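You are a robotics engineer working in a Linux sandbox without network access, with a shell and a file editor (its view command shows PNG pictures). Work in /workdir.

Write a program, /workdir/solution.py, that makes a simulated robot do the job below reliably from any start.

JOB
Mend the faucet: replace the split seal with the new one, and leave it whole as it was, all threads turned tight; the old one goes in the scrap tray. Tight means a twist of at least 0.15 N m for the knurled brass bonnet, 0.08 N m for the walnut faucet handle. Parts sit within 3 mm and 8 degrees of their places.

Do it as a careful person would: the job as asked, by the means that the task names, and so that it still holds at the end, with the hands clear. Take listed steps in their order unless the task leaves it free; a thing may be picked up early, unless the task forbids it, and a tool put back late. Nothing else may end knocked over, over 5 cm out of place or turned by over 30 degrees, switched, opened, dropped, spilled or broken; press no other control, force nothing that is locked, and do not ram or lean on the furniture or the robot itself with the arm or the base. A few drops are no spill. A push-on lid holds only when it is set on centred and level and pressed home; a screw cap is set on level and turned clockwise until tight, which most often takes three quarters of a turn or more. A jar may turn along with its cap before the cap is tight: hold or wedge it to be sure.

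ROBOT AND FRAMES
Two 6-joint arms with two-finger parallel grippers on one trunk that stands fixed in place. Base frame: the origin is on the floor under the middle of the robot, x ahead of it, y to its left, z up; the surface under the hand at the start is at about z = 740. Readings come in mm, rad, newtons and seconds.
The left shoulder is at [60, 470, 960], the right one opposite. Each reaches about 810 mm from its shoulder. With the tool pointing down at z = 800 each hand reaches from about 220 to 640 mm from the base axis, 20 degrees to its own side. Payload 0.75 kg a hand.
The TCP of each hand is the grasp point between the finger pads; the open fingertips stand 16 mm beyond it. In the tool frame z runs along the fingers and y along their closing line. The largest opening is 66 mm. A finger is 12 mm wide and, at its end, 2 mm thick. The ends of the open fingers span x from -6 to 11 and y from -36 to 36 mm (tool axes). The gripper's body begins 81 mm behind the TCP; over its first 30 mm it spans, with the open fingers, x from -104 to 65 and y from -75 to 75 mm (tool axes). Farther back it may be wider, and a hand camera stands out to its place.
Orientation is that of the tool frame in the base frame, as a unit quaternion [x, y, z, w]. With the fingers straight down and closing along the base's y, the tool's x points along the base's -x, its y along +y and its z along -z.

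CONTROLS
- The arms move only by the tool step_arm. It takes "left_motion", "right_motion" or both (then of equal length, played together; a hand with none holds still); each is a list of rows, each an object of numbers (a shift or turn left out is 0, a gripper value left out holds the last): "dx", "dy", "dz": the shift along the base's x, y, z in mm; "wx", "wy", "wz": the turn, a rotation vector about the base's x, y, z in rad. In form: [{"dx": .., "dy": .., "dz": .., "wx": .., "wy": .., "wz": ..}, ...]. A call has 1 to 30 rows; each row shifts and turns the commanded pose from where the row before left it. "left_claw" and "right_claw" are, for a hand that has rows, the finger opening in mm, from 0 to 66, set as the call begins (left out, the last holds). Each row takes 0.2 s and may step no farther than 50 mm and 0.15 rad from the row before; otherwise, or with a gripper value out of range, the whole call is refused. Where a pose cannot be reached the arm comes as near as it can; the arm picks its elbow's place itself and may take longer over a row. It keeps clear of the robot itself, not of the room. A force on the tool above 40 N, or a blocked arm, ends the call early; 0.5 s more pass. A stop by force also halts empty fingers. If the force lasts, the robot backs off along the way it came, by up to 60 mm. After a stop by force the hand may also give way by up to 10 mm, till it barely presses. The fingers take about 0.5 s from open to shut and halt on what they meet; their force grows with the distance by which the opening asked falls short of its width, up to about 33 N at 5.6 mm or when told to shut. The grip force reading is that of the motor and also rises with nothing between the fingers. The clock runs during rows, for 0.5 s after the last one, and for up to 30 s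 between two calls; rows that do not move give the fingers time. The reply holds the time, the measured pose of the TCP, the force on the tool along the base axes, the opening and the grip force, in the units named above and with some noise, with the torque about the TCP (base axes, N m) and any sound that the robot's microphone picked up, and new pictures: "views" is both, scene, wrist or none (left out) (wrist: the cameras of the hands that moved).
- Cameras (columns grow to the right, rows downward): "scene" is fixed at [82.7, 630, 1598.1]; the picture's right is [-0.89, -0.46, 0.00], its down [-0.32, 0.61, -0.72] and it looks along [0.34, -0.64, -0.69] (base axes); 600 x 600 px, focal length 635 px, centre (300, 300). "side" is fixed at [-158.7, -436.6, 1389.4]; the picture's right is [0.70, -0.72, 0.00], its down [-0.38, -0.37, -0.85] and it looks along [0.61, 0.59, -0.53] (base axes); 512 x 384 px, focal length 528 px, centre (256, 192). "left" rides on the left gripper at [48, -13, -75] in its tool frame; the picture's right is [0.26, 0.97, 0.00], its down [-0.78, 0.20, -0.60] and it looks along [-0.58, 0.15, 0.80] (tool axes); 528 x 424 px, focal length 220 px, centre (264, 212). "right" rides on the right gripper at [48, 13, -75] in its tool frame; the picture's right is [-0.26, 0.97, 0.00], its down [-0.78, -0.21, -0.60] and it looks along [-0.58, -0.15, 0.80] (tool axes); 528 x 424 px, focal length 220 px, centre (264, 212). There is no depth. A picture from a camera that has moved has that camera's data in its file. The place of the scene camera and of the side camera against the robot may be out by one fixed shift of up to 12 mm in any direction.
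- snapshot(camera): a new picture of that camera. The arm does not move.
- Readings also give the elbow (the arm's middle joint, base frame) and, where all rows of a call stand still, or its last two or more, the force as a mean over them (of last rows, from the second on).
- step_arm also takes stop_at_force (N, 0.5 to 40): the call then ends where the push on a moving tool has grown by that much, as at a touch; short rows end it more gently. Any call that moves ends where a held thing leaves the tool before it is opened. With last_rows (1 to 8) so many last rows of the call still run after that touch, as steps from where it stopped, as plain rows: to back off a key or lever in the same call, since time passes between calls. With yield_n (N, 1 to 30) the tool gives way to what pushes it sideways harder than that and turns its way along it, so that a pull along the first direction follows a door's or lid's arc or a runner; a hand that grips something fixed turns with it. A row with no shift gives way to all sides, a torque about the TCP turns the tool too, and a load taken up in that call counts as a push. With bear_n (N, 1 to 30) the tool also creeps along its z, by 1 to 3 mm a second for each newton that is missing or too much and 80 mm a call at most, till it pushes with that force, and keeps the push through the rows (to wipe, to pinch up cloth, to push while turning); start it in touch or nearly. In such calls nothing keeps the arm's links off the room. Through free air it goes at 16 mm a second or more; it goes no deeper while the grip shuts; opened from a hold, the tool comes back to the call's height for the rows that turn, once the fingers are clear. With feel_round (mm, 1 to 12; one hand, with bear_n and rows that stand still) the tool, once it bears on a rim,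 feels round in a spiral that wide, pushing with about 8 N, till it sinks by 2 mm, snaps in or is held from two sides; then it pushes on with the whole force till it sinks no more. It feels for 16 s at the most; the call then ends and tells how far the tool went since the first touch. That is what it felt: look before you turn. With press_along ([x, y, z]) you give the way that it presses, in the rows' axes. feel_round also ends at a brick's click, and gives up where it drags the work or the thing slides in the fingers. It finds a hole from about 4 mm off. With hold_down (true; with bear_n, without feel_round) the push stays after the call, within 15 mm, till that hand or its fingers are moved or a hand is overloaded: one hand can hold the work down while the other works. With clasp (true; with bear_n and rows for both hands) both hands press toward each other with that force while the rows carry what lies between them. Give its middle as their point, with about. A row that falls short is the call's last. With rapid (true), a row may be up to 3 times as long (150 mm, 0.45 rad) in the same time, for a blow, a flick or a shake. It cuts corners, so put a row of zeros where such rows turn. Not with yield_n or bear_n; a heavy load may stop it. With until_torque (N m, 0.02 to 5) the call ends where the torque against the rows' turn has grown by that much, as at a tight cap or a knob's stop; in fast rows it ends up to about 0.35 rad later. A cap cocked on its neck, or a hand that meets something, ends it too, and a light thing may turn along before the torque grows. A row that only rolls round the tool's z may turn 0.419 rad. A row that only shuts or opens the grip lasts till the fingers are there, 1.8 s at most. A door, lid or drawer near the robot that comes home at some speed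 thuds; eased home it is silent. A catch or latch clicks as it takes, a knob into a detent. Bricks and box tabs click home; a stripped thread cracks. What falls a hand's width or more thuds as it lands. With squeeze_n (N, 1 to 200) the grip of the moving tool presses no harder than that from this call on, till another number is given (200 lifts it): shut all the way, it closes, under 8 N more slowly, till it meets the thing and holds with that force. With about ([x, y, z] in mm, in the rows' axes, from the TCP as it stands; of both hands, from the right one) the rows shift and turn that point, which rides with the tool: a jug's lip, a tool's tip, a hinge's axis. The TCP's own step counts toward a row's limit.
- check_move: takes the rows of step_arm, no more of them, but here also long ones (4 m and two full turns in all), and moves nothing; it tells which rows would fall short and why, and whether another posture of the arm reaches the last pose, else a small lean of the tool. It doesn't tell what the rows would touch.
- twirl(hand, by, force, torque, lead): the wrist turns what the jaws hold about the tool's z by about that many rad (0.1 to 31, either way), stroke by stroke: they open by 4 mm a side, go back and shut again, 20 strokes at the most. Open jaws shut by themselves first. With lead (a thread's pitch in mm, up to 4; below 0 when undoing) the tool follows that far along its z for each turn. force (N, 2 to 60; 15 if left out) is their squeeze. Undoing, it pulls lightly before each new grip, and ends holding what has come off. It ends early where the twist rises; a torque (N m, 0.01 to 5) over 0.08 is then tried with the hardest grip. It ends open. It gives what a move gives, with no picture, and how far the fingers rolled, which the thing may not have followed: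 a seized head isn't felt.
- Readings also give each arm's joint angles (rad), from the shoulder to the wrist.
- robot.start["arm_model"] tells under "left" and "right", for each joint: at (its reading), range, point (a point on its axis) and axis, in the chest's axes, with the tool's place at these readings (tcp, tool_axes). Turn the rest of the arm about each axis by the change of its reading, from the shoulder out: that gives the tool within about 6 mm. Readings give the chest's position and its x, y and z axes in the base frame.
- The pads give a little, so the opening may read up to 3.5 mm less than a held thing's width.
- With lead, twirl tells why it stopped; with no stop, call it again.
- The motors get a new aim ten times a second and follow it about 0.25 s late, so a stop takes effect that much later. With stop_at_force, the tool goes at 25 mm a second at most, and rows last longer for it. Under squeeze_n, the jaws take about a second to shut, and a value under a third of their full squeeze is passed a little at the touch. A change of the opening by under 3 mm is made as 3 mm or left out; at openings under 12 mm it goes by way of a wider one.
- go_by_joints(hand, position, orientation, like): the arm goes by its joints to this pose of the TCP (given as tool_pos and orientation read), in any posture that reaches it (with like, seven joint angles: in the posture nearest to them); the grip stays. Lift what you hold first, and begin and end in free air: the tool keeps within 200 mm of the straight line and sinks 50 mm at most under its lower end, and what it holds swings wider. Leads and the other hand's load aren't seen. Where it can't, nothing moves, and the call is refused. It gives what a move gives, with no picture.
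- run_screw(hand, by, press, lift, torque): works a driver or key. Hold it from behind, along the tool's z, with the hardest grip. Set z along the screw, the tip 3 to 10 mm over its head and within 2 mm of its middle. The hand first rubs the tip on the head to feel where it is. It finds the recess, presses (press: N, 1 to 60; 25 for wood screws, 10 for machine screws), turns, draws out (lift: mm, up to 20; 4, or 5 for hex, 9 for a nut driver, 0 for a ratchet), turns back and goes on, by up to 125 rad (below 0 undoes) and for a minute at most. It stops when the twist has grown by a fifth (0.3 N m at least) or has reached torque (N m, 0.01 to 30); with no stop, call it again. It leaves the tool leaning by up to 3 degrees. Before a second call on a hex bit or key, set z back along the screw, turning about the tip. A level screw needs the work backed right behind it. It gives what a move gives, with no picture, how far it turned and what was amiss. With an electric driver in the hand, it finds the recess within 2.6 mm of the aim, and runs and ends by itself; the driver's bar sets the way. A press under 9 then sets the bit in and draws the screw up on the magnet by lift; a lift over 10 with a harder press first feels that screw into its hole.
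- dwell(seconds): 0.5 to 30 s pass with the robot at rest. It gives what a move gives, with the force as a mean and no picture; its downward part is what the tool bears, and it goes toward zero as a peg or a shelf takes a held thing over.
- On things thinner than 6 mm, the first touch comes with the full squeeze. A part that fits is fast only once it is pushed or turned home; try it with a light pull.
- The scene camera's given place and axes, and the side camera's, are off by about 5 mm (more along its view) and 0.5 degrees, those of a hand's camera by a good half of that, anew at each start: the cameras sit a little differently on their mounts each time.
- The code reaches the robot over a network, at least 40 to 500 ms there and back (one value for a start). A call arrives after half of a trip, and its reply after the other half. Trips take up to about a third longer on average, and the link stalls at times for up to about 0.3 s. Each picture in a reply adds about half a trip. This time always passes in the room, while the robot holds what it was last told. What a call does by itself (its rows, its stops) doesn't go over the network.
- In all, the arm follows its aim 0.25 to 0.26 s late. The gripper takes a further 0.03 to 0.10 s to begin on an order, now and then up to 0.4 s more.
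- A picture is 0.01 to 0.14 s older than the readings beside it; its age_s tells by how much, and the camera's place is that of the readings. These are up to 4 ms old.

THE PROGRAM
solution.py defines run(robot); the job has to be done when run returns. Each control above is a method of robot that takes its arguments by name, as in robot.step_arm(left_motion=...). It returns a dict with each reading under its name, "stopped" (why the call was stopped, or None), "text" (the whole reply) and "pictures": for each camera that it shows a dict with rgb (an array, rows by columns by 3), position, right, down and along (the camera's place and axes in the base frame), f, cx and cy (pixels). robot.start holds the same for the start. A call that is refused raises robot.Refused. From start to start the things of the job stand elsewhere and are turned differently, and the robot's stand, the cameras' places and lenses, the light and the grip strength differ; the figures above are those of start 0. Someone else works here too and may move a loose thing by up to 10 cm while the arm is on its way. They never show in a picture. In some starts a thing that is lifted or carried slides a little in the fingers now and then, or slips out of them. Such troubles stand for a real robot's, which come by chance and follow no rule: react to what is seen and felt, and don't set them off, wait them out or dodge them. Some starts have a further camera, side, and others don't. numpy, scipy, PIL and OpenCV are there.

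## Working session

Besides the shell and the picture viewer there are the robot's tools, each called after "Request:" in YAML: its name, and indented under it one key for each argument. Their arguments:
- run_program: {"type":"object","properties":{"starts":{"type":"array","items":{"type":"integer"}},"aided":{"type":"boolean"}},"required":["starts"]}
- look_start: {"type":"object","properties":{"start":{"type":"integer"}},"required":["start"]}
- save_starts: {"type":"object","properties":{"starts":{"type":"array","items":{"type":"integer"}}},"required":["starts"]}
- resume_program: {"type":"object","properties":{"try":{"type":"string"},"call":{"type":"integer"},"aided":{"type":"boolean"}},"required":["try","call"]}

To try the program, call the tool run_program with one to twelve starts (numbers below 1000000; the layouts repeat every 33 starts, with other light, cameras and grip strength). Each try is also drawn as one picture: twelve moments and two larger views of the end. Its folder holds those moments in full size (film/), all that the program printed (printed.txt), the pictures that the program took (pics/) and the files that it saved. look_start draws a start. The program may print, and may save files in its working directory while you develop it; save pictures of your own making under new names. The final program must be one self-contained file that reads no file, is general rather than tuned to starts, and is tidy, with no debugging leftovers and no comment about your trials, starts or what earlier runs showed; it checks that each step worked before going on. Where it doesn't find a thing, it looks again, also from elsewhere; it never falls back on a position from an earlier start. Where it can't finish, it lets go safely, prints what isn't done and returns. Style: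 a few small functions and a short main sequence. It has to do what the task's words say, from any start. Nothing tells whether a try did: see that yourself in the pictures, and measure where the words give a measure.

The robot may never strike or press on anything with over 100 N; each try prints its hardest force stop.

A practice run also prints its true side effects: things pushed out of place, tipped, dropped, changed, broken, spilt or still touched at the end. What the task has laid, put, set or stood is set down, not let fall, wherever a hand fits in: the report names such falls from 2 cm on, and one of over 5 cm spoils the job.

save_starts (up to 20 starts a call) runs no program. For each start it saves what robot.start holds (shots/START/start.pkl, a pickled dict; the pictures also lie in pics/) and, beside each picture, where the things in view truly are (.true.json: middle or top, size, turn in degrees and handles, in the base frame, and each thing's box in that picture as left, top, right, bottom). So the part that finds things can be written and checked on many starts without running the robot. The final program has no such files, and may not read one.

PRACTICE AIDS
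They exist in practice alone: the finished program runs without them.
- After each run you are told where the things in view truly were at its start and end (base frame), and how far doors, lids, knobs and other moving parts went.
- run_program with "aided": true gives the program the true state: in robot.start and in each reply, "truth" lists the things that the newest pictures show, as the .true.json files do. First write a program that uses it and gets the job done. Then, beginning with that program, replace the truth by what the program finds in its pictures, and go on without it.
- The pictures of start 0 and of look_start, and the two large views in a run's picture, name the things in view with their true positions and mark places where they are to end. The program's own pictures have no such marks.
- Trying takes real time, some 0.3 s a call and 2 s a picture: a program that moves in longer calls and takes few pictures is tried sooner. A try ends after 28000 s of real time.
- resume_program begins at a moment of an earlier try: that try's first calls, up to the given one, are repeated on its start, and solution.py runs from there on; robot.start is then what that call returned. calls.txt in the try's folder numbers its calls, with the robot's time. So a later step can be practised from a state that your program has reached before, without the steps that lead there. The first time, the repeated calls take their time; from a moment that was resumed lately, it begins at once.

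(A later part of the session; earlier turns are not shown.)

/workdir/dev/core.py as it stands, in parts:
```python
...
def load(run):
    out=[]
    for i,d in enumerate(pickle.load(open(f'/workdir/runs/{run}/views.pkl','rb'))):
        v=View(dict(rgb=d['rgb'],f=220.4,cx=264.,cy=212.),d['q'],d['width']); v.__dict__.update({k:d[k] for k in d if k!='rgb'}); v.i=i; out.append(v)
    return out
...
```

Request:
run_program:
  starts: [0,4,6,7,12,14,16,23]
  aided: true

```text
start 0: the program ran to its end; ended at 431 s after 171 calls; force stops 2, the hardest at 56 N; side effects: none; picture: runs/017_start0/film.png
truly, at the start (base frame, mm): new seal middle [318.0, -73.0, 744.0], turned 6.0 degrees; knurled brass bonnet middle [470.0, 110.0, 845.0], turned -90.0 degrees; walnut faucet handle middle [470.0, 110.0, 908.0], turned -90.0 degrees; scrap top [451.0, -19.0, 744.0], turned 6.0 degrees; peg board middle [311.0, 241.0, 751.0], turned -100.0 degrees; scrap tray middle [451.0, -19.0, 753.0], turned 6.0 degrees
truly, at the end (base frame, mm): new seal middle [318.0, -73.0, 744.0], turned 6.0 degrees; knurled brass bonnet middle [470.0, 110.0, 850.0], turned -74.0 degrees; walnut faucet handle middle [406.0, 217.0, 782.0], turned -137.0 degrees; scrap top [451.0, -19.0, 744.0], turned 6.0 degrees; scrap tray middle [451.0, -19.0, 753.0], turned 6.0 degrees; leaflet middle [679.0, 167.0, 873.0], turned -95.0 degrees; peg board middle [311.0, 241.0, 751.0], turned -100.0 degrees
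Trying again: the left arm was stopped (stopped in row 25 (left hand): the held thing left the tool; the commanded pose is now the measured one)
Trying again: the left arm was stopped (stopped in row 20 (left hand): the held thing left the tool; the commanded pose is now the measured one)
Trying again: the left arm was stopped (stopped in row 19 (left hand): the force on the tool passed its limit at 54 N (the readings are from after the stop); the commanded pose is now the measured one)
Trying again: the left arm was stopped (stopped in row 19 (left hand): the force on the tool passed its limit at 56 N (the readings are from after the stop); the commanded pose is now the measured one)
Trying again: the left arm was stopped (stopped in row 25 (left hand): the held thing left the tool; the commanded pose is now the measured one)
Trying again: the left arm was stopped (stopped in row 25 (left hand): the held thing left the tool; the commanded pose is now the measured one)
Traceback (most recent call last):
  File "solution.py", line 1240, in run
    try: _run(Proxy(robot))
         ~~~~^^^^^^^^^^^^^^
  File "solution.py", line 1201, in run
    persist(job, step, part)
    ~~~~~~~^^^^^^^^^^^^^^^^^
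  File "solution.py", line 1190, in persist
    raise Trouble("giving up on the " + part.name)
<run_path>.Trouble: giving up on the bonnet

cpu 22 s, 19 views

start 4: the program ran to its end; ended at 283 s after 120 calls; force stops 0; side effects: none; picture: runs/017_start4/film.png
truly, at the start (base frame, mm): new seal middle [357.0, -34.0, 744.0], turned 86.0 degrees; knurled brass bonnet middle [470.0, 60.0, 845.0], turned -90.0 degrees; walnut faucet handle middle [470.0, 60.0, 908.0], turned -90.0 degrees; scrap top [526.0, -136.0, 744.0], turned -131.0 degrees; peg board middle [414.0, 261.0, 751.0], turned -62.0 degrees; scrap tray middle [526.0, -136.0, 753.0], turned -131.0 degrees
truly, at the end (base frame, mm): new seal middle [357.0, -34.0, 744.0], turned 86.0 degrees; knurled brass bonnet middle [470.0, 60.0, 845.0], turned -90.0 degrees; walnut faucet handle middle [470.0, 60.0, 913.0], turned 64.0 degrees; scrap top [526.0, -136.0, 744.0], turned -131.0 degrees; peg board middle [414.0, 261.0, 751.0], turned -62.0 degrees; scrap tray middle [526.0, -136.0, 753.0], turned -131.0 degrees; leaflet middle [786.0, 37.0, 873.0], turned -91.0 degrees
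Trying again: the left arm does not reach that far
Trying again: the left arm does not reach that far
Trying again: the handle sticks on the stem
Trying again: the handle sticks on the stem
Trying again: the left arm does not reach that far
Trying again: the handle sticks on the stem
Traceback (most recent call last):
  File "solution.py", line 1240, in run
    try: _run(Proxy(robot))
         ~~~~^^^^^^^^^^^^^^
  File "solution.py", line 1201, in run
    persist(job, step, part)
    ~~~~~~~^^^^^^^^^^^^^^^^^
  File "solution.py", line 1190, in persist
    raise Trouble("giving up on the " + part.name)
<run_path>.Trouble: giving up on the handle

cpu 14 s, 14 views

start 6: the program ran to its end; ended at 973 s after 561 calls; force stops 0; side effects: none; picture: runs/017_start6/film.png
truly, at the start (base frame, mm): new seal middle [278.0, -106.0, 744.0], turned -47.0 degrees; knurled brass bonnet middle [370.0, 60.0, 845.0], turned -90.0 degrees; walnut faucet handle middle [370.0, 60.0, 908.0], turned -90.0 degrees; scrap top [385.0, -91.0, 744.0], turned 134.0 degrees; peg board middle [313.0, 290.0, 751.0], turned -118.0 degrees; scrap tray middle [385.0, -91.0, 753.0], turned 134.0 degrees
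truly, at the end (base frame, mm): new seal middle [370.0, 59.0, 845.0], turned 93.0 degrees; white friction ring middle [371.0, 60.0, 853.0], turned -101.0 degrees; knurled brass bonnet middle [367.0, 192.0, 755.0], turned 10.0 degrees; walnut faucet handle middle [256.0, 59.0, 782.0], turned -177.0 degrees; split seal middle [385.0, -96.0, 748.0], turned -116.0 degrees; scrap top [385.0, -91.0, 744.0], turned 134.0 degrees; scrap tray middle [385.0, -91.0, 753.0], turned 134.0 degrees; leaflet middle [630.0, 57.0, 873.0], turned -90.0 degrees; peg board middle [313.0, 290.0, 751.0], turned -118.0 degrees
Trying again: the split seal sticks on the stem
Trying again: the split seal is not where it was
Trying again: the split seal has turned in the fingers
Trying again: the new seal does not sit at its place
Trying again: the friction ring does not sit at its place
Trying again: the friction ring does not sit at its place
Trying again: the friction ring does not sit at its place
Trying again: the friction ring does not sit at its place
Trying again: the friction ring does not sit at its place
Trying again: the friction ring does not sit at its place
Traceback (most recent call last):
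  File "solution.py", line 1240, in run
    try: _run(Proxy(robot))
         ~~~~^^^^^^^^^^^^^^
  File "solution.py", line 1201, in run
    persist(job, step, part)
    ~~~~~~~^^^^^^^^^^^^^^^^^
  File "solution.py", line 1190, in persist
    raise Trouble("giving up on the " + part.name)
<run_path>.Trouble: giving up on the friction ring

cpu 70 s, 102 views

start 7: the program ran to its end; ended at 423 s after 163 calls; force stops 2, the hardest at 57 N; side effects: none; picture: runs/017_start7/film.png
truly, at the start (base frame, mm): new seal middle [520.0, 38.0, 744.0], turned -139.0 degrees; knurled brass bonnet middle [420.0, 110.0, 845.0], turned -90.0 degrees; walnut faucet handle middle [420.0, 110.0, 908.0], turned -90.0 degrees; scrap top [422.0, -133.0, 744.0], turned -109.0 degrees; scrap tray middle [422.0, -133.0, 753.0], turned -109.0 degrees; peg board middle [384.0, 353.0, 751.0], turned -73.0 degrees
truly, at the end (base frame, mm): new seal middle [520.0, 38.0, 744.0], turned -139.0 degrees; knurled brass bonnet middle [420.0, 110.0, 850.0], turned 72.0 degrees; walnut faucet handle middle [307.0, 110.0, 782.0], turned -171.0 degrees; scrap top [422.0, -133.0, 744.0], turned -109.0 degrees; scrap tray middle [422.0, -133.0, 753.0], turned -109.0 degrees; peg board middle [384.0, 353.0, 751.0], turned -73.0 degrees; leaflet middle [716.0, 146.0, 873.0], turned -86.0 degrees
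Trying again: the bonnet sticks on the stem
Trying again: the left arm was stopped (stopped in row 14 (left hand): the force on the tool passed its limit at 57 N (the readings are from after the stop); the commanded pose is now the measured one)
Trying again: the bonnet sticks on the stem
Trying again: the left arm was stopped (stopped in row 18 (left hand): the force on the tool passed its limit at 54 N (the readings are from after the stop); the commanded pose is now the measured one)
Trying again: the left arm was stopped (stopped in row 18 (left hand): the held thing left the tool; the commanded pose is now the measured one)
Trying again: the left arm was stopped (stopped in row 24 (left hand): the held thing left the tool; the commanded pose is now the measured one)
Traceback (most recent call last):
  File "solution.py", line 1240, in run
    try: _run(Proxy(robot))
         ~~~~^^^^^^^^^^^^^^
  File "solution.py", line 1201, in run
    persist(job, step, part)
    ~~~~~~~^^^^^^^^^^^^^^^^^
  File "solution.py", line 1190, in persist
    raise Trouble("giving up on the " + part.name)
<run_path>.Trouble: giving up on the bonnet

cpu 21 s, 19 views

start 12: the program ran to its end; ended at 338 s after 149 calls; force stops 0; side effects: none; picture: runs/017_start12/film.png
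truly, at the start (base frame, mm): new seal middle [443.0, -84.0, 744.0], turned 145.0 degrees; knurled brass bonnet middle [420.0, 10.0, 845.0], turned -90.0 degrees; walnut faucet handle middle [420.0, 10.0, 908.0], turned -90.0 degrees; scrap top [414.0, -234.0, 744.0], turned -101.0 degrees; peg board middle [335.0, 217.0, 751.0], turned -66.0 degrees; scrap tray middle [414.0, -234.0, 753.0], turned -101.0 degrees; leaflet middle [612.0, 41.0, 873.0], turned -91.0 degrees
truly, at the end (base frame, mm): new seal middle [443.0, -84.0, 744.0], turned 145.0 degrees; knurled brass bonnet middle [420.0, 10.0, 845.0], turned -90.0 degrees; walnut faucet handle middle [420.0, 10.0, 913.0], turned -159.0 degrees; scrap top [414.0, -234.0, 744.0], turned -101.0 degrees; leaflet middle [612.0, 41.0, 873.0], turned -91.0 degrees; peg board middle [335.0, 217.0, 751.0], turned -66.0 degrees; scrap tray middle [414.0, -234.0, 753.0], turned -101.0 degrees
Trying again: the handle sticks on the stem
Trying again: the handle sticks on the stem
Trying again: the handle sticks on the stem
Trying again: the handle sticks on the stem
Trying again: the handle sticks on the stem
Trying again: the handle sticks on the stem
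Traceback (most recent call last):
  File "solution.py", line 1240, in run
    try: _run(Proxy(robot))
         ~~~~^^^^^^^^^^^^^^
  File "solution.py", line 1201, in run
    persist(job, step, part)
    ~~~~~~~^^^^^^^^^^^^^^^^^
  File "solution.py", line 1190, in persist
    raise Trouble("giving up on the " + part.name)
<run_path>.Trouble: giving up on the handle

cpu 12 s, 14 views

start 14: the program ran to its end; ended at 404 s after 159 calls; force stops 3, the hardest at 53 N; side effects: none; picture: runs/017_start14/film.png
truly, at the start (base frame, mm): new seal middle [531.0, 24.0, 744.0], turned -28.0 degrees; knurled brass bonnet middle [470.0, 160.0, 845.0], turned -90.0 degrees; walnut faucet handle middle [470.0, 160.0, 908.0], turned -90.0 degrees; scrap top [372.0, -25.0, 744.0], turned 39.0 degrees; scrap tray middle [372.0, -25.0, 753.0], turned 39.0 degrees; peg board middle [484.0, 403.0, 751.0], turned -114.0 degrees
truly, at the end (base frame, mm): new seal middle [531.0, 24.0, 744.0], turned -28.0 degrees; knurled brass bonnet middle [470.0, 160.0, 850.0], turned -10.0 degrees; walnut faucet handle middle [355.0, 160.0, 782.0], turned -173.0 degrees; scrap top [372.0, -25.0, 744.0], turned 39.0 degrees; scrap tray middle [372.0, -25.0, 753.0], turned 39.0 degrees; peg board middle [484.0, 403.0, 751.0], turned -114.0 degrees; leaflet middle [785.0, 175.0, 873.0], turned -96.0 degrees
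Trying again: the bonnet sticks on the stem
Trying again: the left arm was stopped (stopped in row 25 (left hand): the held thing left the tool; the commanded pose is now the measured one)
Trying again: the left arm was stopped (stopped in row 18 (left hand): the force on the tool passed its limit at 50 N (the readings are from after the stop); the commanded pose is now the measured one)
Trying again: the left arm was stopped (stopped in row 20 (left hand): the held thing left the tool; the commanded pose is now the measured one)
Trying again: the left arm was stopped (stopped in row 18 (left hand): the force on the tool passed its limit at 52 N (the readings are from after the stop); the commanded pose is now the measured one)
Trying again: the left arm was stopped (stopped in row 15 (left hand): the force on the tool passed its limit at 53 N (the readings are from after the stop); the commanded pose is now the measured one)
Traceback (most recent call last):
  File "solution.py", line 1240, in run
    try: _run(Proxy(robot))
         ~~~~^^^^^^^^^^^^^^
  File "solution.py", line 1201, in run
    persist(job, step, part)
    ~~~~~~~^^^^^^^^^^^^^^^^^
  File "solution.py", line 1190, in persist
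    raise Trouble("giving up on the " + part.name)
<run_path>.Trouble: giving up on the bonnet

cpu 23 s, 19 views

start 16: the program ran to its end; ended at 1309 s after 566 calls; force stops 3, the hardest at 68 N; side effects: none; picture: runs/017_start16/film.png
truly, at the start (base frame, mm): new seal middle [458.0, 21.0, 744.0], turned 120.0 degrees; knurled brass bonnet middle [420.0, 110.0, 845.0], turned -90.0 degrees; walnut faucet handle middle [420.0, 110.0, 908.0], turned -90.0 degrees; scrap top [394.0, -97.0, 744.0], turned -93.0 degrees; scrap tray middle [394.0, -97.0, 753.0], turned -93.0 degrees; peg board middle [397.0, 339.0, 751.0], turned -108.0 degrees; leaflet middle [629.0, 138.0, 873.0], turned -88.0 degrees
truly, at the end (base frame, mm): new seal middle [420.0, 110.0, 845.0], turned -91.0 degrees; knurled brass bonnet middle [420.0, 110.0, 850.0], turned 87.0 degrees; walnut faucet handle middle [305.0, 111.0, 782.0], turned -173.0 degrees; split seal middle [392.0, -98.0, 748.0], turned 109.0 degrees; scrap top [394.0, -97.0, 744.0], turned -93.0 degrees; leaflet middle [629.0, 138.0, 873.0], turned -88.0 degrees; peg board middle [397.0, 339.0, 751.0], turned -108.0 degrees; scrap tray middle [394.0, -97.0, 753.0], turned -93.0 degrees
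Trying again: the split seal has turned in the fingers
Trying again: the new seal does not sit at its place
Trying again: the new seal sticks on the stem
Trying again: the friction ring does not go down the stem
Trying again: the left arm was stopped (stopped in row 1 (left hand): the held thing left the tool; the commanded pose is now the measured one)
Trying again: the left arm was stopped (stopped in row 18 (left hand): the held thing left the tool; the commanded pose is now the measured one)
Trying again: the left arm was stopped (stopped in row 14 (left hand): the force on the tool passed its limit at 59 N (the readings are from after the stop); the commanded pose is now the measured one)
Trying again: the left arm was stopped (stopped in row 14 (left hand): the force on the tool passed its limit at 58 N (the readings are from after the stop); the commanded pose is now the measured one)
Trying again: the bonnet sticks on the stem
Trying again: the left arm was stopped (stopped in row 14 (left hand): the force on the tool passed its limit at 68 N (the readings are from after the stop); the commanded pose is now the measured one)
Traceback (most recent call last):
  File "solution.py", line 1240, in run
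    try: _run(Proxy(robot))
         ~~~~^^^^^^^^^^^^^^
  File "solution.py", line 1201, in run
    persist(job, step, part)
    ~~~~~~~^^^^^^^^^^^^^^^^^
  File "solution.py", line 1190, in persist
    raise Trouble("giving up on the " + part.name)
<run_path>.Trouble: giving up on the bonnet

cpu 65 s, 85 views

start 23: the program ran to its end; ended at 430 s after 192 calls; force stops 0; side effects: none; picture: runs/017_start23/film.png
truly, at the start (base frame, mm): new seal middle [457.0, -35.0, 744.0], turned -60.0 degrees; knurled brass bonnet middle [370.0, 60.0, 845.0], turned -90.0 degrees; walnut faucet handle middle [370.0, 60.0, 908.0], turned -90.0 degrees; scrap top [353.0, -129.0, 744.0], turned -138.0 degrees; scrap tray middle [353.0, -129.0, 753.0], turned -138.0 degrees
truly, at the end (base frame, mm): new seal middle [457.0, -35.0, 744.0], turned -60.0 degrees; white friction ring middle [230.0, 152.0, 753.0], turned 141.0 degrees; knurled brass bonnet middle [303.0, 167.0, 755.0], turned 142.0 degrees; walnut faucet handle middle [255.0, 59.0, 782.0], turned -173.0 degrees; split seal middle [230.0, 152.0, 744.0], turned 141.0 degrees; scrap top [353.0, -129.0, 744.0], turned -138.0 degrees; scrap tray middle [353.0, -129.0, 753.0], turned -138.0 degrees; leaflet middle [612.0, 151.0, 873.0], turned -88.0 degrees; peg board middle [397.0, 339.0, 751.0], turned -109.0 degrees
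Trying again: the split seal is not on the stem
Trying again: the split seal is not where it was
Trying again: the split seal is not where it was
Trying again: no hand gets at the split seal
Trying again: the split seal is not where it was
Trying again: the split seal is not where it was
Traceback (most recent call last):
  File "solution.py", line 1240, in run
    try: _run(Proxy(robot))
         ~~~~^^^^^^^^^^^^^^
  File "solution.py", line 1201, in run
    persist(job, step, part)
    ~~~~~~~^^^^^^^^^^^^^^^^^
  File "solution.py", line 1190, in persist
    raise Trouble("giving up on the " + part.name)
<run_path>.Trouble: giving up on the split seal

cpu 35 s, 38 views
```

```bash
cd /workdir; awk '/## take bonnet/{f=1} f' runs/017_start0/notes.txt | grep -v 'errors\|view\|plate' | cut -c1-210 | sed -n '1,8p;30,75p'
```

```text
67 ## take bonnet t=160
67 stance 0 1.60
68 claw 49.20 200 w 49.40 0.10
69 move l [  0.   0. 135.   0.   0.] miss [0.8 0.1 2.5] way 111000 dq [-1.6 -4.  -1.1  1.4  0.3  1.1] Fz 3.10 tw 0.00 w 49.40
70 on stem bonnet [49.1 51.9 47.  40.9] [ 2.2 -0.8 92.1] truly [ 0.  0. 90.]
71 move l [ 0.  0. 96.  0.  0.] miss [0.8 0.1 0.4] way 111000 dq [-1.7 -1.   0.4  1.4 -2.4  1.1] Fz 5.00 tw -0.01 w 49.40
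72 move l [ 0.   0.  90.  -1.6  0. ] miss [ 2.2 -0.8  2.7] way 111000 dq [-1.8 -5.8  1.7  0.4 -8.6  3.3] Fz 2.30 tw 0.05 w 49.40
73 claw 0 200 w 30.40 33.10
95 move l [ 0.   0.  95.1  1.6  0. ] miss [-0.2 -0.1  1.4] way 011101 dq [ 0.5  0.7 -5.9 -0.4  7.9 -3. ] Fz 4.90 tw -0.01 w 30.20
96 claw 49.20 200 w 49.20 0.00
97 move l [ 0.   0.  94.1 -1.6  0. ] miss [0.8 0.2 2.3] way 111000 dq [-2.  -5.9  3.2  1.7 -2.9  5.5] Fz 2.30 tw 0.02 w 49.20
98 claw 0 200 w 30.80 33.00
99 move l [  0.    0.  105.9   1.6   0. ] miss [ 0.2 -1.3  7.8] way 000111 dq [  1.2  -8.5 -10.6   0.8  13.6   0.2] Fz -7.50 tw -0.03 w 30.40
100 move l [ 0.   0.  95.9  1.6  0. ] miss [-0.4 -0.4  2. ] way 011101 dq [  1.4   2.2 -11.2  -1.1  13.5   0.8] Fz 4.80 tw 0.00 w 30.40
101 claw 49.20 200 w 49.40 0.00
102 move l [ 0.   0.  94.9 -1.6  0. ] miss [-0.5  0.  -0.9] way 111000 dq [-1.7 -0.7  4.3  5.6 -3.3 -2.1] Fz 3.90 tw 0.04 w 49.40
103 claw 0 200 w 30.60 33.30
104 move l [  0.    0.  106.    1.6   0. ] miss [ 0.7 -0.3  8.3] way 000111 dq [ -0.1  -6.  -16.9  -0.9  21.1  -3.5] Fz -8.80 tw -0.02 w 30.40
105 move l [ 0.   0.  96.   1.6  0. ] miss [ 0.4 -0.2  1.5] way 011101 dq [-0.4  1.3 -7.6  0.3  7.1 -4.1] Fz 3.70 tw -0.02 w 30.40
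106 claw 49.20 200 w 49.40 0.00
107 move l [ 0.   0.  95.  -1.6  0. ] miss [0.8 1.  0.1] way 111000 dq [-4.1 -3.   5.1  4.5 -4.4 -6.1] Fz 4.00 tw 0.01 w 49.40
108 claw 0 200 w 30.80 33.70
109 move l [  0.    0.  106.    1.6   0. ] miss [ 1.  -0.5  7.3] way 000111 dq [ -0.3  -3.6 -18.   -0.8  19.8  -1. ] Fz -7.30 tw -0.05 w 30.80
110 move l [ 0.   0.  96.   1.6  0. ] miss [0.1 0.2 1.4] way 011101 dq [-0.2  1.1 -6.8 -0.4  8.3 -5.5] Fz 1.90 tw 0.01 w 30.80
111 claw 49.20 200 w 48.80 0.10
112 move l [ 0.   0.  95.  -1.6  0. ] miss [0.2 0.4 0.9] way 111000 dq [-3.6 -4.5  5.6  7.2 -4.4 -3.5] Fz 3.40 tw 0.06 w 48.80
113 claw 0 200 w 31.00 32.90
114 STOP stopped in row 25 (left hand): the held thing left the tool; the commanded pose is now the measured one [-20.8 -17.7  92.6   1.5  -0. ] 0.00 | time_s: 311.5 left_tool_pos: [453.2, 97.3, 855.2] left_ori
114 TROUBLE the left arm was stopped (stopped in row 25 (left hand): the held thing left the tool; the commanded pose is now the measured one) truly [ 0.  0. 95.]
115 claw 38 200 w 38.00 0.00
116 move l [-20.8 -17.7 122.6   1.5  -0. ] miss [-0.7  0.5 -4.1] way 000111 dq [ 0.2  5.4  3.8  0.  -2.9 -1.9] Fz -2.10 tw -0.00 w 38.00
116 ## take bonnet t=314
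116 stance 0 1.60
117 claw 49.20 200 w 49.00 0.10
118 move l [-20.5 -17.4 160.    1.5  -0. ] miss [ 0.2 -0.  -1.7] way 000111 dq [ 1.6  3.6 -1.2 -4.6 -0.6  4.1] Fz -6.40 tw -0.03 w 49.00
120 move l [  0.   0. 135.   0.   0.] miss [-0.7  0.5 -4.5] way 011000 dq [ -1.3   0.8  13.5   3.7 -11.8  -3.1] Fz 5.30 tw 0.04 w 49.00
121 on stem bonnet [52.8 54.6 53.3 44.3] [ 2.  -1.2 96. ] truly [ 0.  0. 95.]
122 move l [  0.   0. 102.   0.   0.] miss [-0.5  0.7 -3.4] way 011000 dq [-1.8  1.3  9.1  3.9 -8.3 -3.9] Fz 4.90 tw 0.06 w 49.00
123 move l [ 0.   0.  96.  -1.6  0. ] miss [-0.8 -0.2 -2. ] way 111000 dq [ 0.6 -0.3  7.3  1.4 -6.8  1.1] Fz 4.60 tw -0.01 w 49.00
124 claw 0 200 w 31.00 33.00
125 STOP stopped in row 20 (left hand): the held thing left the tool; the commanded pose is now the measured one [-25.5  -4.2  93.1   0.9  -0. ] 0.00 | time_s: 335.3 left_tool_pos: [448.5, 109.2, 858.7] left_or
125 TROUBLE the left arm was stopped (stopped in row 20 (left hand): the held thing left the tool; the commanded pose is now the measured one) truly [ 0.  0. 95.]
126 claw 38 200 w 38.00 0.10
127 move l [-25.5  -4.2 123.1   0.9  -0. ] miss [-2.8  0.3 -5. ] way 000111 dq [ 2.6  5.7  6.8  1.3 -0.7  7.3] Fz -6.10 tw 0.01 w 38.00
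127 ## take bonnet t=338
127 stance 0 1.60
128 claw 49.20 200 w 49.00 0.10
129 move l [-26.   -4.3 160.    0.9  -0. ] miss [-2.6  0.6 -4.6] way 000111 dq [ 2.6  1.5 12.9 -0.3 -4.   9.3] Fz -6.80 tw -0.05 w 49.00
131 move l [  0.   0. 135.   0.   0.] miss [-0.3 -0.2 -1. ] way 011000 dq [ 0.4 -0.9  4.9  0.5 -4.9 -1.1] Fz 4.70 tw 0.06 w 49.00
132 on stem bonnet [53.1 55.  53.3 49.8] [ 1.9 -0.9 95.5] truly [ 0.  0. 95.]
133 move l [  0.    0.  101.5   0.    0. ] miss [-0.5 -0.3 -0.2] way 011000 dq [ 0.1 -2.1  4.4  2.5 -3.7  0.3] Fz 4.90 tw 0.02 w 49.00
134 move l [ 0.   0.  95.5 -1.6  0. ] miss [-1.4 -0.7 -1.1] way 111000 dq [ 1.7 -3.1  9.5  2.2 -7.7  0.3] Fz 5.30 tw 0.01 w 49.00
135 claw 0 200 w 31.20 32.80
136 STOP stopped in row 19 (left hand): the force on the tool passed its limit at 54 N (the readings are from after the stop); the commanded pose is now the measured one [-24.2   4.5  96.4   0.6  -0.1] 0.00 | t
```

```bash
cd /workdir && awk '/## take handle/{f=1} f' runs/017_start12/notes.txt | grep -v 'errors\|view\|plate' | cut -c1-190 | sed -n '1,14p;48,84p'
```

```text
18 ## take handle t=30
18 stance 0.28 0.90
19 claw 49.00 200 w 49.00 0.00
20 move l [  0.    0.  164.    0.    0.3] miss [-1.8  0.6  2.3] way 001000 dq [  0.9 -10.5  11.3   1.9  -2.8   1.5] Fz 4.00 tw -0.01 w 49.00
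21 on stem handle [54.6 52.8 35.4] [  0.4  -1.2 126.6] truly [  0.   0. 126.]
22 move l [  0.    0.  132.    0.    0.3] miss [-0.7 -1.4  3.6] way 011000 dq [-1.1 -5.3 -1.6  8.   1.1 -3.2] Fz 5.80 tw 0.02 w 49.00
23 move l [  0.    0.  126.   -0.9   0.3] miss [ 0.4  1.  -3.6] way 001100 dq [ -2.8  14.6 -15.8   1.9  12.2   4.8] Fz 0.70 tw 0.03 w 49.00
24 claw 0 200 w 29.60 32.80
25 move l [  0.    0.  137.5   0.9   0.3] miss [ 3.4 -0.7 11. ] way 110010 dq [  0.2 -18.1   0.3  -9.4  -3.1   2.7] Fz -10.70 tw 0.05 w 29.60
26 move l [  0.    0.  127.5   0.9   0.3] miss [ 2.1 -0.4  1.2] way 101001 dq [-3.7  1.2 -6.1  2.5 -0.9 -1.8] Fz 5.20 tw -0.07 w 29.60
27 claw 49.00 200 w 48.60 0.00
28 move l [  0.    0.  126.5  -0.9   0.3] miss [ 0.2  0.8 -1.1] way 001100 dq [-2.5  5.2 -6.2  2.6  6.3  2. ] Fz 3.90 tw 0.01 w 48.60
29 claw 0 200 w 29.60 33.10
30 move l [  0.    0.  137.9   0.9   0.3] miss [ 1.8 -0.3 11.1] way 110110 dq [  1.5 -17.4  -2.   -7.6   2.7  -6.4] Fz -9.10 tw 0.04 w 29.60
64 claw 0 200 w 29.60 33.00
65 move l [  0.    0.  141.1   0.9   0.3] miss [ 1.5 -0.4 12.4] way 110010 dq [  4.4 -15.2  -9.8 -13.2  10.1   3.4] Fz -16.20 tw 0.06 w 29.40
66 move l [  0.    0.  131.1   0.9   0.3] miss [ 0.  -0.3  2.6] way 101001 dq [-0.2 -3.  -3.   0.9  2.8 -1.2] Fz 9.00 tw -0.08 w 29.40
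67 claw 49.00 200 w 49.60 0.10
68 move l [  0.    0.  130.1  -0.9   0.3] miss [ 0.  -0.2  3.2] way 001100 dq [-2.3 -7.1  3.9  5.7 -1.5 -2.9] Fz 4.90 tw 0.00 w 49.60
69 claw 0 200 w 29.60 33.10
70 move l [  0.    0.  141.6   0.9   0.3] miss [ 0.9 -0.3 11.1] way 110110 dq [  5.2 -25.   13.5 -13.8  -6.1   5.9] Fz -12.20 tw 0.07 w 29.60
71 move l [  0.    0.  131.6   0.9   0.3] miss [-0.2  0.   1.3] way 101101 dq [ 2.1 -5.9  7.5 -4.3 -3.8  8.6] Fz 8.80 tw -0.11 w 29.60
72 claw 49.00 200 w 48.60 0.00
73 move l [  0.    0.  130.6  -0.9   0.3] miss [-0.9  0.8  2.4] way 001100 dq [ -1.3 -13.   17.    3.7  -6.8  -5. ] Fz 4.00 tw 0.02 w 48.60
74 claw 0 200 w 29.60 32.80
75 move l [  0.    0.  142.    0.9   0.3] miss [-0.2  1.4  0.5] way 110010 dq [  2.5 -18.1  33.6  -8.4 -19.3   8.8] Fz -7.10 tw 0.04 w 29.60
76 move l [  0.    0.  145.6   0.    0.3] miss [ 1.1 -0.9 15.1] way 001100 dq [ -2.7 -31.5  10.6   4.4  -6.3   3.7] Fz -2.70 tw -0.07 w 29.60
76 WIGGLE
77 move l [  0.    0.  145.6   0.    0.3] miss [ 1.5 -0.5 14.8] way 001100 dq [  1.  -30.9  10.6  -5.9  -6.4   9.3] Fz -2.80 tw -0.08 w 29.60
77 TROUBLE the handle sticks on the stem truly [  0.   0. 131.]
78 claw 41.60 200 w 41.60 0.10
79 move l [ -0.    0.  175.6   0.    0.3] miss [-0.3  0.3  5.3] way 010110 dq [  4.4 -18.8  18.1 -10.4 -11.4  12.3] Fz -6.50 tw -0.01 w 41.60
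79 ## take handle t=184
79 stance 0.28 0.90
80 claw 49.00 200 w 48.60 0.00
81 move l [  0.    0.  164.    0.    0.3] miss [-0.1 -0.6  9.6] way 001100 dq [  3.4 -25.3  16.8  -6.5 -11.8   8.5] Fz 4.50 tw -0.02 w 48.60
82 on stem handle [42.8 43.3 44. ] [  1.4  -5.8 134.2] truly [  0.   0. 131.]
83 move l [  0.    0.  140.2   0.    0.3] miss [ 0.6 -0.5  5.8] way 001100 dq [  4.  -18.1  15.8  -9.8 -13.7   7.8] Fz 3.00 tw 0.00 w 48.60
84 move l [  0.    0.  134.2  -0.9   0.3] miss [-1.5  0.3 -4.1] way 001100 dq [  0.5  -5.1  23.2   2.6 -15.6   2.7] Fz 4.80 tw -0.01 w 48.60
85 claw 0 200 w 29.60 32.80
86 move l [  0.    0.  142.    0.9   0.3] miss [-0.6  0.1  0.5] way 110010 dq [ 2.  -5.7  9.4 -2.9 -4.3  6.2] Fz -7.40 tw 0.04 w 29.60
87 move l [  0.    0.  145.7   0.    0.3] miss [ 0.9 -0.4 11.8] way 001100 dq [ -2.1 -22.3   3.8   2.1  -0.3  11.4] Fz -4.60 tw -0.07 w 29.60
87 WIGGLE
88 move l [  0.    0.  145.7   0.    0.3] miss [ 1.6 -0.4 11.5] way 001100 dq [  1.3 -29.5  18.7  -7.7 -14.9  18.5] Fz -0.80 tw -0.08 w 29.60
88 TROUBLE the handle sticks on the stem truly [  0.   0. 131.]
89 claw 41.60 200 w 41.60 0.20
90 move l [ -0.    0.  175.7   0.    0.3] miss [-0.7 -1.8  4.2] way 010110 dq [  4.8 -14.3  14.1  -5.1 -13.7  12.3] Fz -6.70 tw -0.02 w 41.60
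90 ## take handle t=207
90 stance 0.28 0.90
91 claw 49.00 200 w 48.60 0.10
92 move l [  0.    0.  164.    0.    0.3] miss [-0.5 -0.6  3.8] way 001100 dq [  5.  -19.8  25.1  -9.1 -20.1  11.7] Fz 4.40 tw -0.03 w 48.60
```

```bash
cd /workdir && python3 - <<'EOF'
import pickle,numpy as np
np.set_printoptions(precision=1,suppress=True,linewidth=200)
o=pickle.load(open('runs/016_start24/out.pkl','rb'))
for k,r in enumerate(o):
    if k%2==0 or k>41: print(r[0],r[1],r[2],r[3],r[4],np.round(r[5],2).tolist())
EOF
cat dev/e8.py; cat runs/016_start24/printed.txt | head
```

```text
up -10 [ -8.3  -6.6  -8.1 -12.1 -15.6 -11.2] [ 9.  -1.7  5.6] 5.4 [-0.28, -0.23, -0.04]
up -8 [ -8.3  -3.6  -3.1 -10.1 -11.6  -9.2] [7.8 0.1 2.7] 7.5 [0.26, 0.05, -0.04]
up -6 [ -6.3  -1.6   1.9 -10.1  -8.6  -6.2] [ 5.5  1.4 -0.1] 9.6 [-0.05, -0.07, -0.09]
up -4 [-6.3  0.4  1.9 -3.1 -8.6 -6.2] [ 4.4  0.7 -0.3] 11.7 [0.24, -0.02, -0.04]
up -2 [-5.3  3.4  5.9 -3.1 -2.6 -2.2] [ 2.2  1.9 -2.9] 13.8 [-0.13, -0.1, -0.09]
up 0 [ 0.7  3.4  6.9 -3.1 -2.6  2.8] [ 0.1  1.8 -4.2] 15.9 [0.12, 0.04, 0.01]
up 2 [ 0.7  7.4  8.9  4.9 -1.6  2.8] [-2.3  1.6 -6. ] 18.1 [-0.27, -0.27, 0.01]
up 4 [ 0.7  7.4 12.9  4.9 -1.6  2.8] [-2.8  2.5 -7. ] 20.2 [0.27, 0.05, 0.0]
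up 6 [ 3.7 14.4 12.9  4.9  5.4  5.8] [ -5.5   3.6 -10.4] 22.3 [0.03, -0.01, -0.02]
up 8 [ 5.7 14.4 15.9  4.9  5.4  7.8] [ -6.4   3.7 -11.4] 24.4 [-0.16, -0.05, -0.04]
up 10 [ 7.7 14.4 15.9  9.9  5.4  9.8] [ -8.3   2.9 -11.4] 26.5 [0.08, -0.02, 0.02]
down 9 [ 7.7 14.4 15.9  9.9  5.4  9.8] [ -8.3   2.9 -11.5] 28.6 [0.15, 0.0, -0.06]
down 7 [ 7.7 14.4 15.9  9.9  7.4  5.8] [ -8.4   3.3 -11.8] 30.7 [0.26, 0.26, 0.02]
down 5 [ 7.7 14.4 15.9  9.9  7.4  5.8] [ -8.1   3.5 -11.8] 32.8 [-0.41, -0.1, 0.03]
down 3 [ 5.7 14.4 15.9  8.9  5.4  3.8] [ -7.    3.7 -12.1] 34.9 [-0.01, 0.05, 0.05]
down 1 [ 3.7 14.4 13.9  4.9  0.4  2.8] [ -5.2   3.1 -11.6] 37.0 [0.24, 0.23, 0.04]
down -1 [ 1.7 14.4 13.9  2.9  0.4  0.8] [ -4.    3.8 -11.8] 39.1 [0.27, 0.28, 0.02]
down -3 [-1.3 14.4  6.9  1.9  0.4 -1.2] [-1.7  2.6 -9.9] 41.2 [-0.15, 0.0, 0.07]
down -5 [-3.3 14.4  5.9 -0.1 -1.6 -2.2] [-0.1  2.7 -9.1] 43.4 [-0.18, -0.03, 0.06]
down -7 [-5.3 14.4  5.9 -3.1 -6.6 -4.2] [ 1.8  2.2 -8.9] 45.5 [0.32, 0.28, 0.08]
down -9 [-6.3 14.4  3.9 -3.1 -8.6 -4.2] [ 3.4  1.9 -8.4] 47.6 [-0.28, -0.07, 0.02]
rep 0 [ 1.7  2.4  3.9 -5.1 -6.6  2.8] [ 0.  -0.6 -2.3] 50.8 [-0.28, -0.23, -0.05]
rep 0 [ 1.7  5.4 -1.1 -2.1 -2.6 -1.2] [ 0.2 -1.3 -2.4] 53.0 [-0.25, -0.27, -0.06]
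rep 0 [ 1.7  5.4 -0.1 -3.1 -4.6 -1.2] [-0.1 -1.  -3. ] 55.2 [-0.28, -0.29, -0.08]
rep 0 [ 1.7  3.4  1.9 -3.1 -4.6  2.8] [ 0.1 -0.7 -2.4] 57.4 [-0.31, -0.25, -0.04]
rep 0 [ 0.7  2.4  5.9 -2.1 -9.6 -6.2] [ 0.2 -0.2 -2.4] 59.6 [-0.17, -0.21, -0.07]
rep 0 [ 0.7  2.4  5.9 -0.1 -9.6 -2.2] [ 0.  -0.6 -2.3] 61.8 [-0.15, -0.19, -0.04]
from- 0 [ 0.7  3.4  1.9 -2.1 -6.6 -4.2] [ 0.4 -0.6 -2.9] 64.0 [-0.27, -0.28, -0.06]
from- 1 [ 0.7  3.4  5.9  1.9 -8.6 -2.2] [-0.4 -0.3 -3.2] 66.2 [-0.23, -0.23, -0.04]
from- 2 [ 3.7  5.4  5.9 -0.1 -8.6 -1.2] [-1.9 -0.6 -4.5] 68.4 [-0.27, -0.28, -0.06]
from- 3 [ 5.7  7.4  5.9 -0.1 -2.6  3.8] [-3.1 -0.1 -4.9] 70.6 [-0.3, -0.25, -0.04]
from- 4 [5.7 9.4 3.9 1.9 0.4 3.8] [-3.4 -0.2 -5.8] 72.8 [-0.29, -0.21, -0.03]
from- 5 [ 7.7  9.4  8.9  2.9 -2.6  0.8] [-4.5 -0.1 -6.4] 75.0 [-0.28, -0.25, -0.04]
from- 6 [ 8.7 10.4  6.9  1.9  0.4  7.8] [-5.   0.2 -7.4] 77.2 [-0.32, -0.23, -0.06]
from- 7 [ 8.7 10.4  8.9  2.9  0.4  7.8] [-5.9  0.3 -7.9] 79.4 [-0.27, -0.27, -0.03]
from+ 0 [ 0.7 33.4 19.9  1.9  2.4  2.8] [ -4.8   7.4 -22. ] 81.6 [0.27, 0.25, 0.05]
from+ 1 [-1.3 35.4 20.9  6.9  4.4  3.8] [ -5.1   8.3 -23.2] 83.8 [0.33, 0.25, 0.06]
from+ 2 [ 1.7 40.4 13.9  4.9 11.4  2.8] [ -5.9   7.4 -24.4] 86.0 [0.23, 0.18, 0.05]
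from+ 3 [ 1.7 38.4 20.9  6.9  5.4  7.8] [ -7.1   7.9 -25. ] 88.1 [0.27, 0.26, 0.04]
from+ 4 [ 1.7 40.4 19.9  6.9 11.4  5.8] [ -7.6   8.4 -25.3] 90.3 [0.28, 0.27, 0.0]
from+ 5 [ 3.7 42.4 20.9  8.9 12.4  7.8] [ -8.8   8.5 -26.7] 92.5 [0.24, 0.23, 0.04]
from+ 6 [ 3.7 42.4 22.9  9.9 11.4  2.8] [ -9.3   8.6 -27.6] 94.7 [0.23, 0.28, 0.02]
from+ 7 [ 7.7 42.4 24.9  8.9  9.4  9.8] [-10.4   8.7 -27.6] 96.9 [0.31, 0.24, 0.02]
def run(robot):
    a=Arm(robot,'left'); out=[]
    a.jump([400,100,280,0,0]); q0=a.aim.copy()
    def to(d,tag,pre=(),still=1):
        a.play([q0+np.array(p)*1e-3 for p in pre]+[q0+np.array(d)*1e-3]*(1+still)); out.append((tag,np.array(d)*np.ones(6),(a.q-q0)*1e3,a.reply['left_ft_force'],a.reply['left_wrist_torque']))
    for rep in range(2):
        to(-30,'x')
        for k in range(-30,31,1 if rep==0 else 2): to(k,'up%d'%rep,still=0)
        for k in range(30,-31,-1 if rep==0 else -2): to(k,'down%d'%rep,still=0)
    for k in range(-10,21): to(k,'fastup',pre=[-60]*3)
    for k in range(-10,21): to(k,'fastdown',pre=[70]*3)
    amp=np.array([8,25,16,10,12,10.])
    for k in range(-10,21): to(k,'dither',pre=[k+amp*s*(1-i/14) for i,s in enumerate([1,-1]*7)])
    _pk.dump(out,open('out.pkl','wb'))
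time_s: 96.9
left_tool_pos: [289.6, 38.7, 862.4]
left_orientation: [0.508, 0.861, 0.016, -0.035]
left_ft_force: [1.6, -4.4, -6.5]
left_wrist_torque: [0.31, 0.24, 0.02]
left_width: 66.1
left_grasp_force: 0.1
left_joint angles: [1.079, 0.625, 0.0, 1.311, 0.009, 1.283, 0.009]
left_elbow: [165.9, 273.0,
cpu 0 s, 0 views
```

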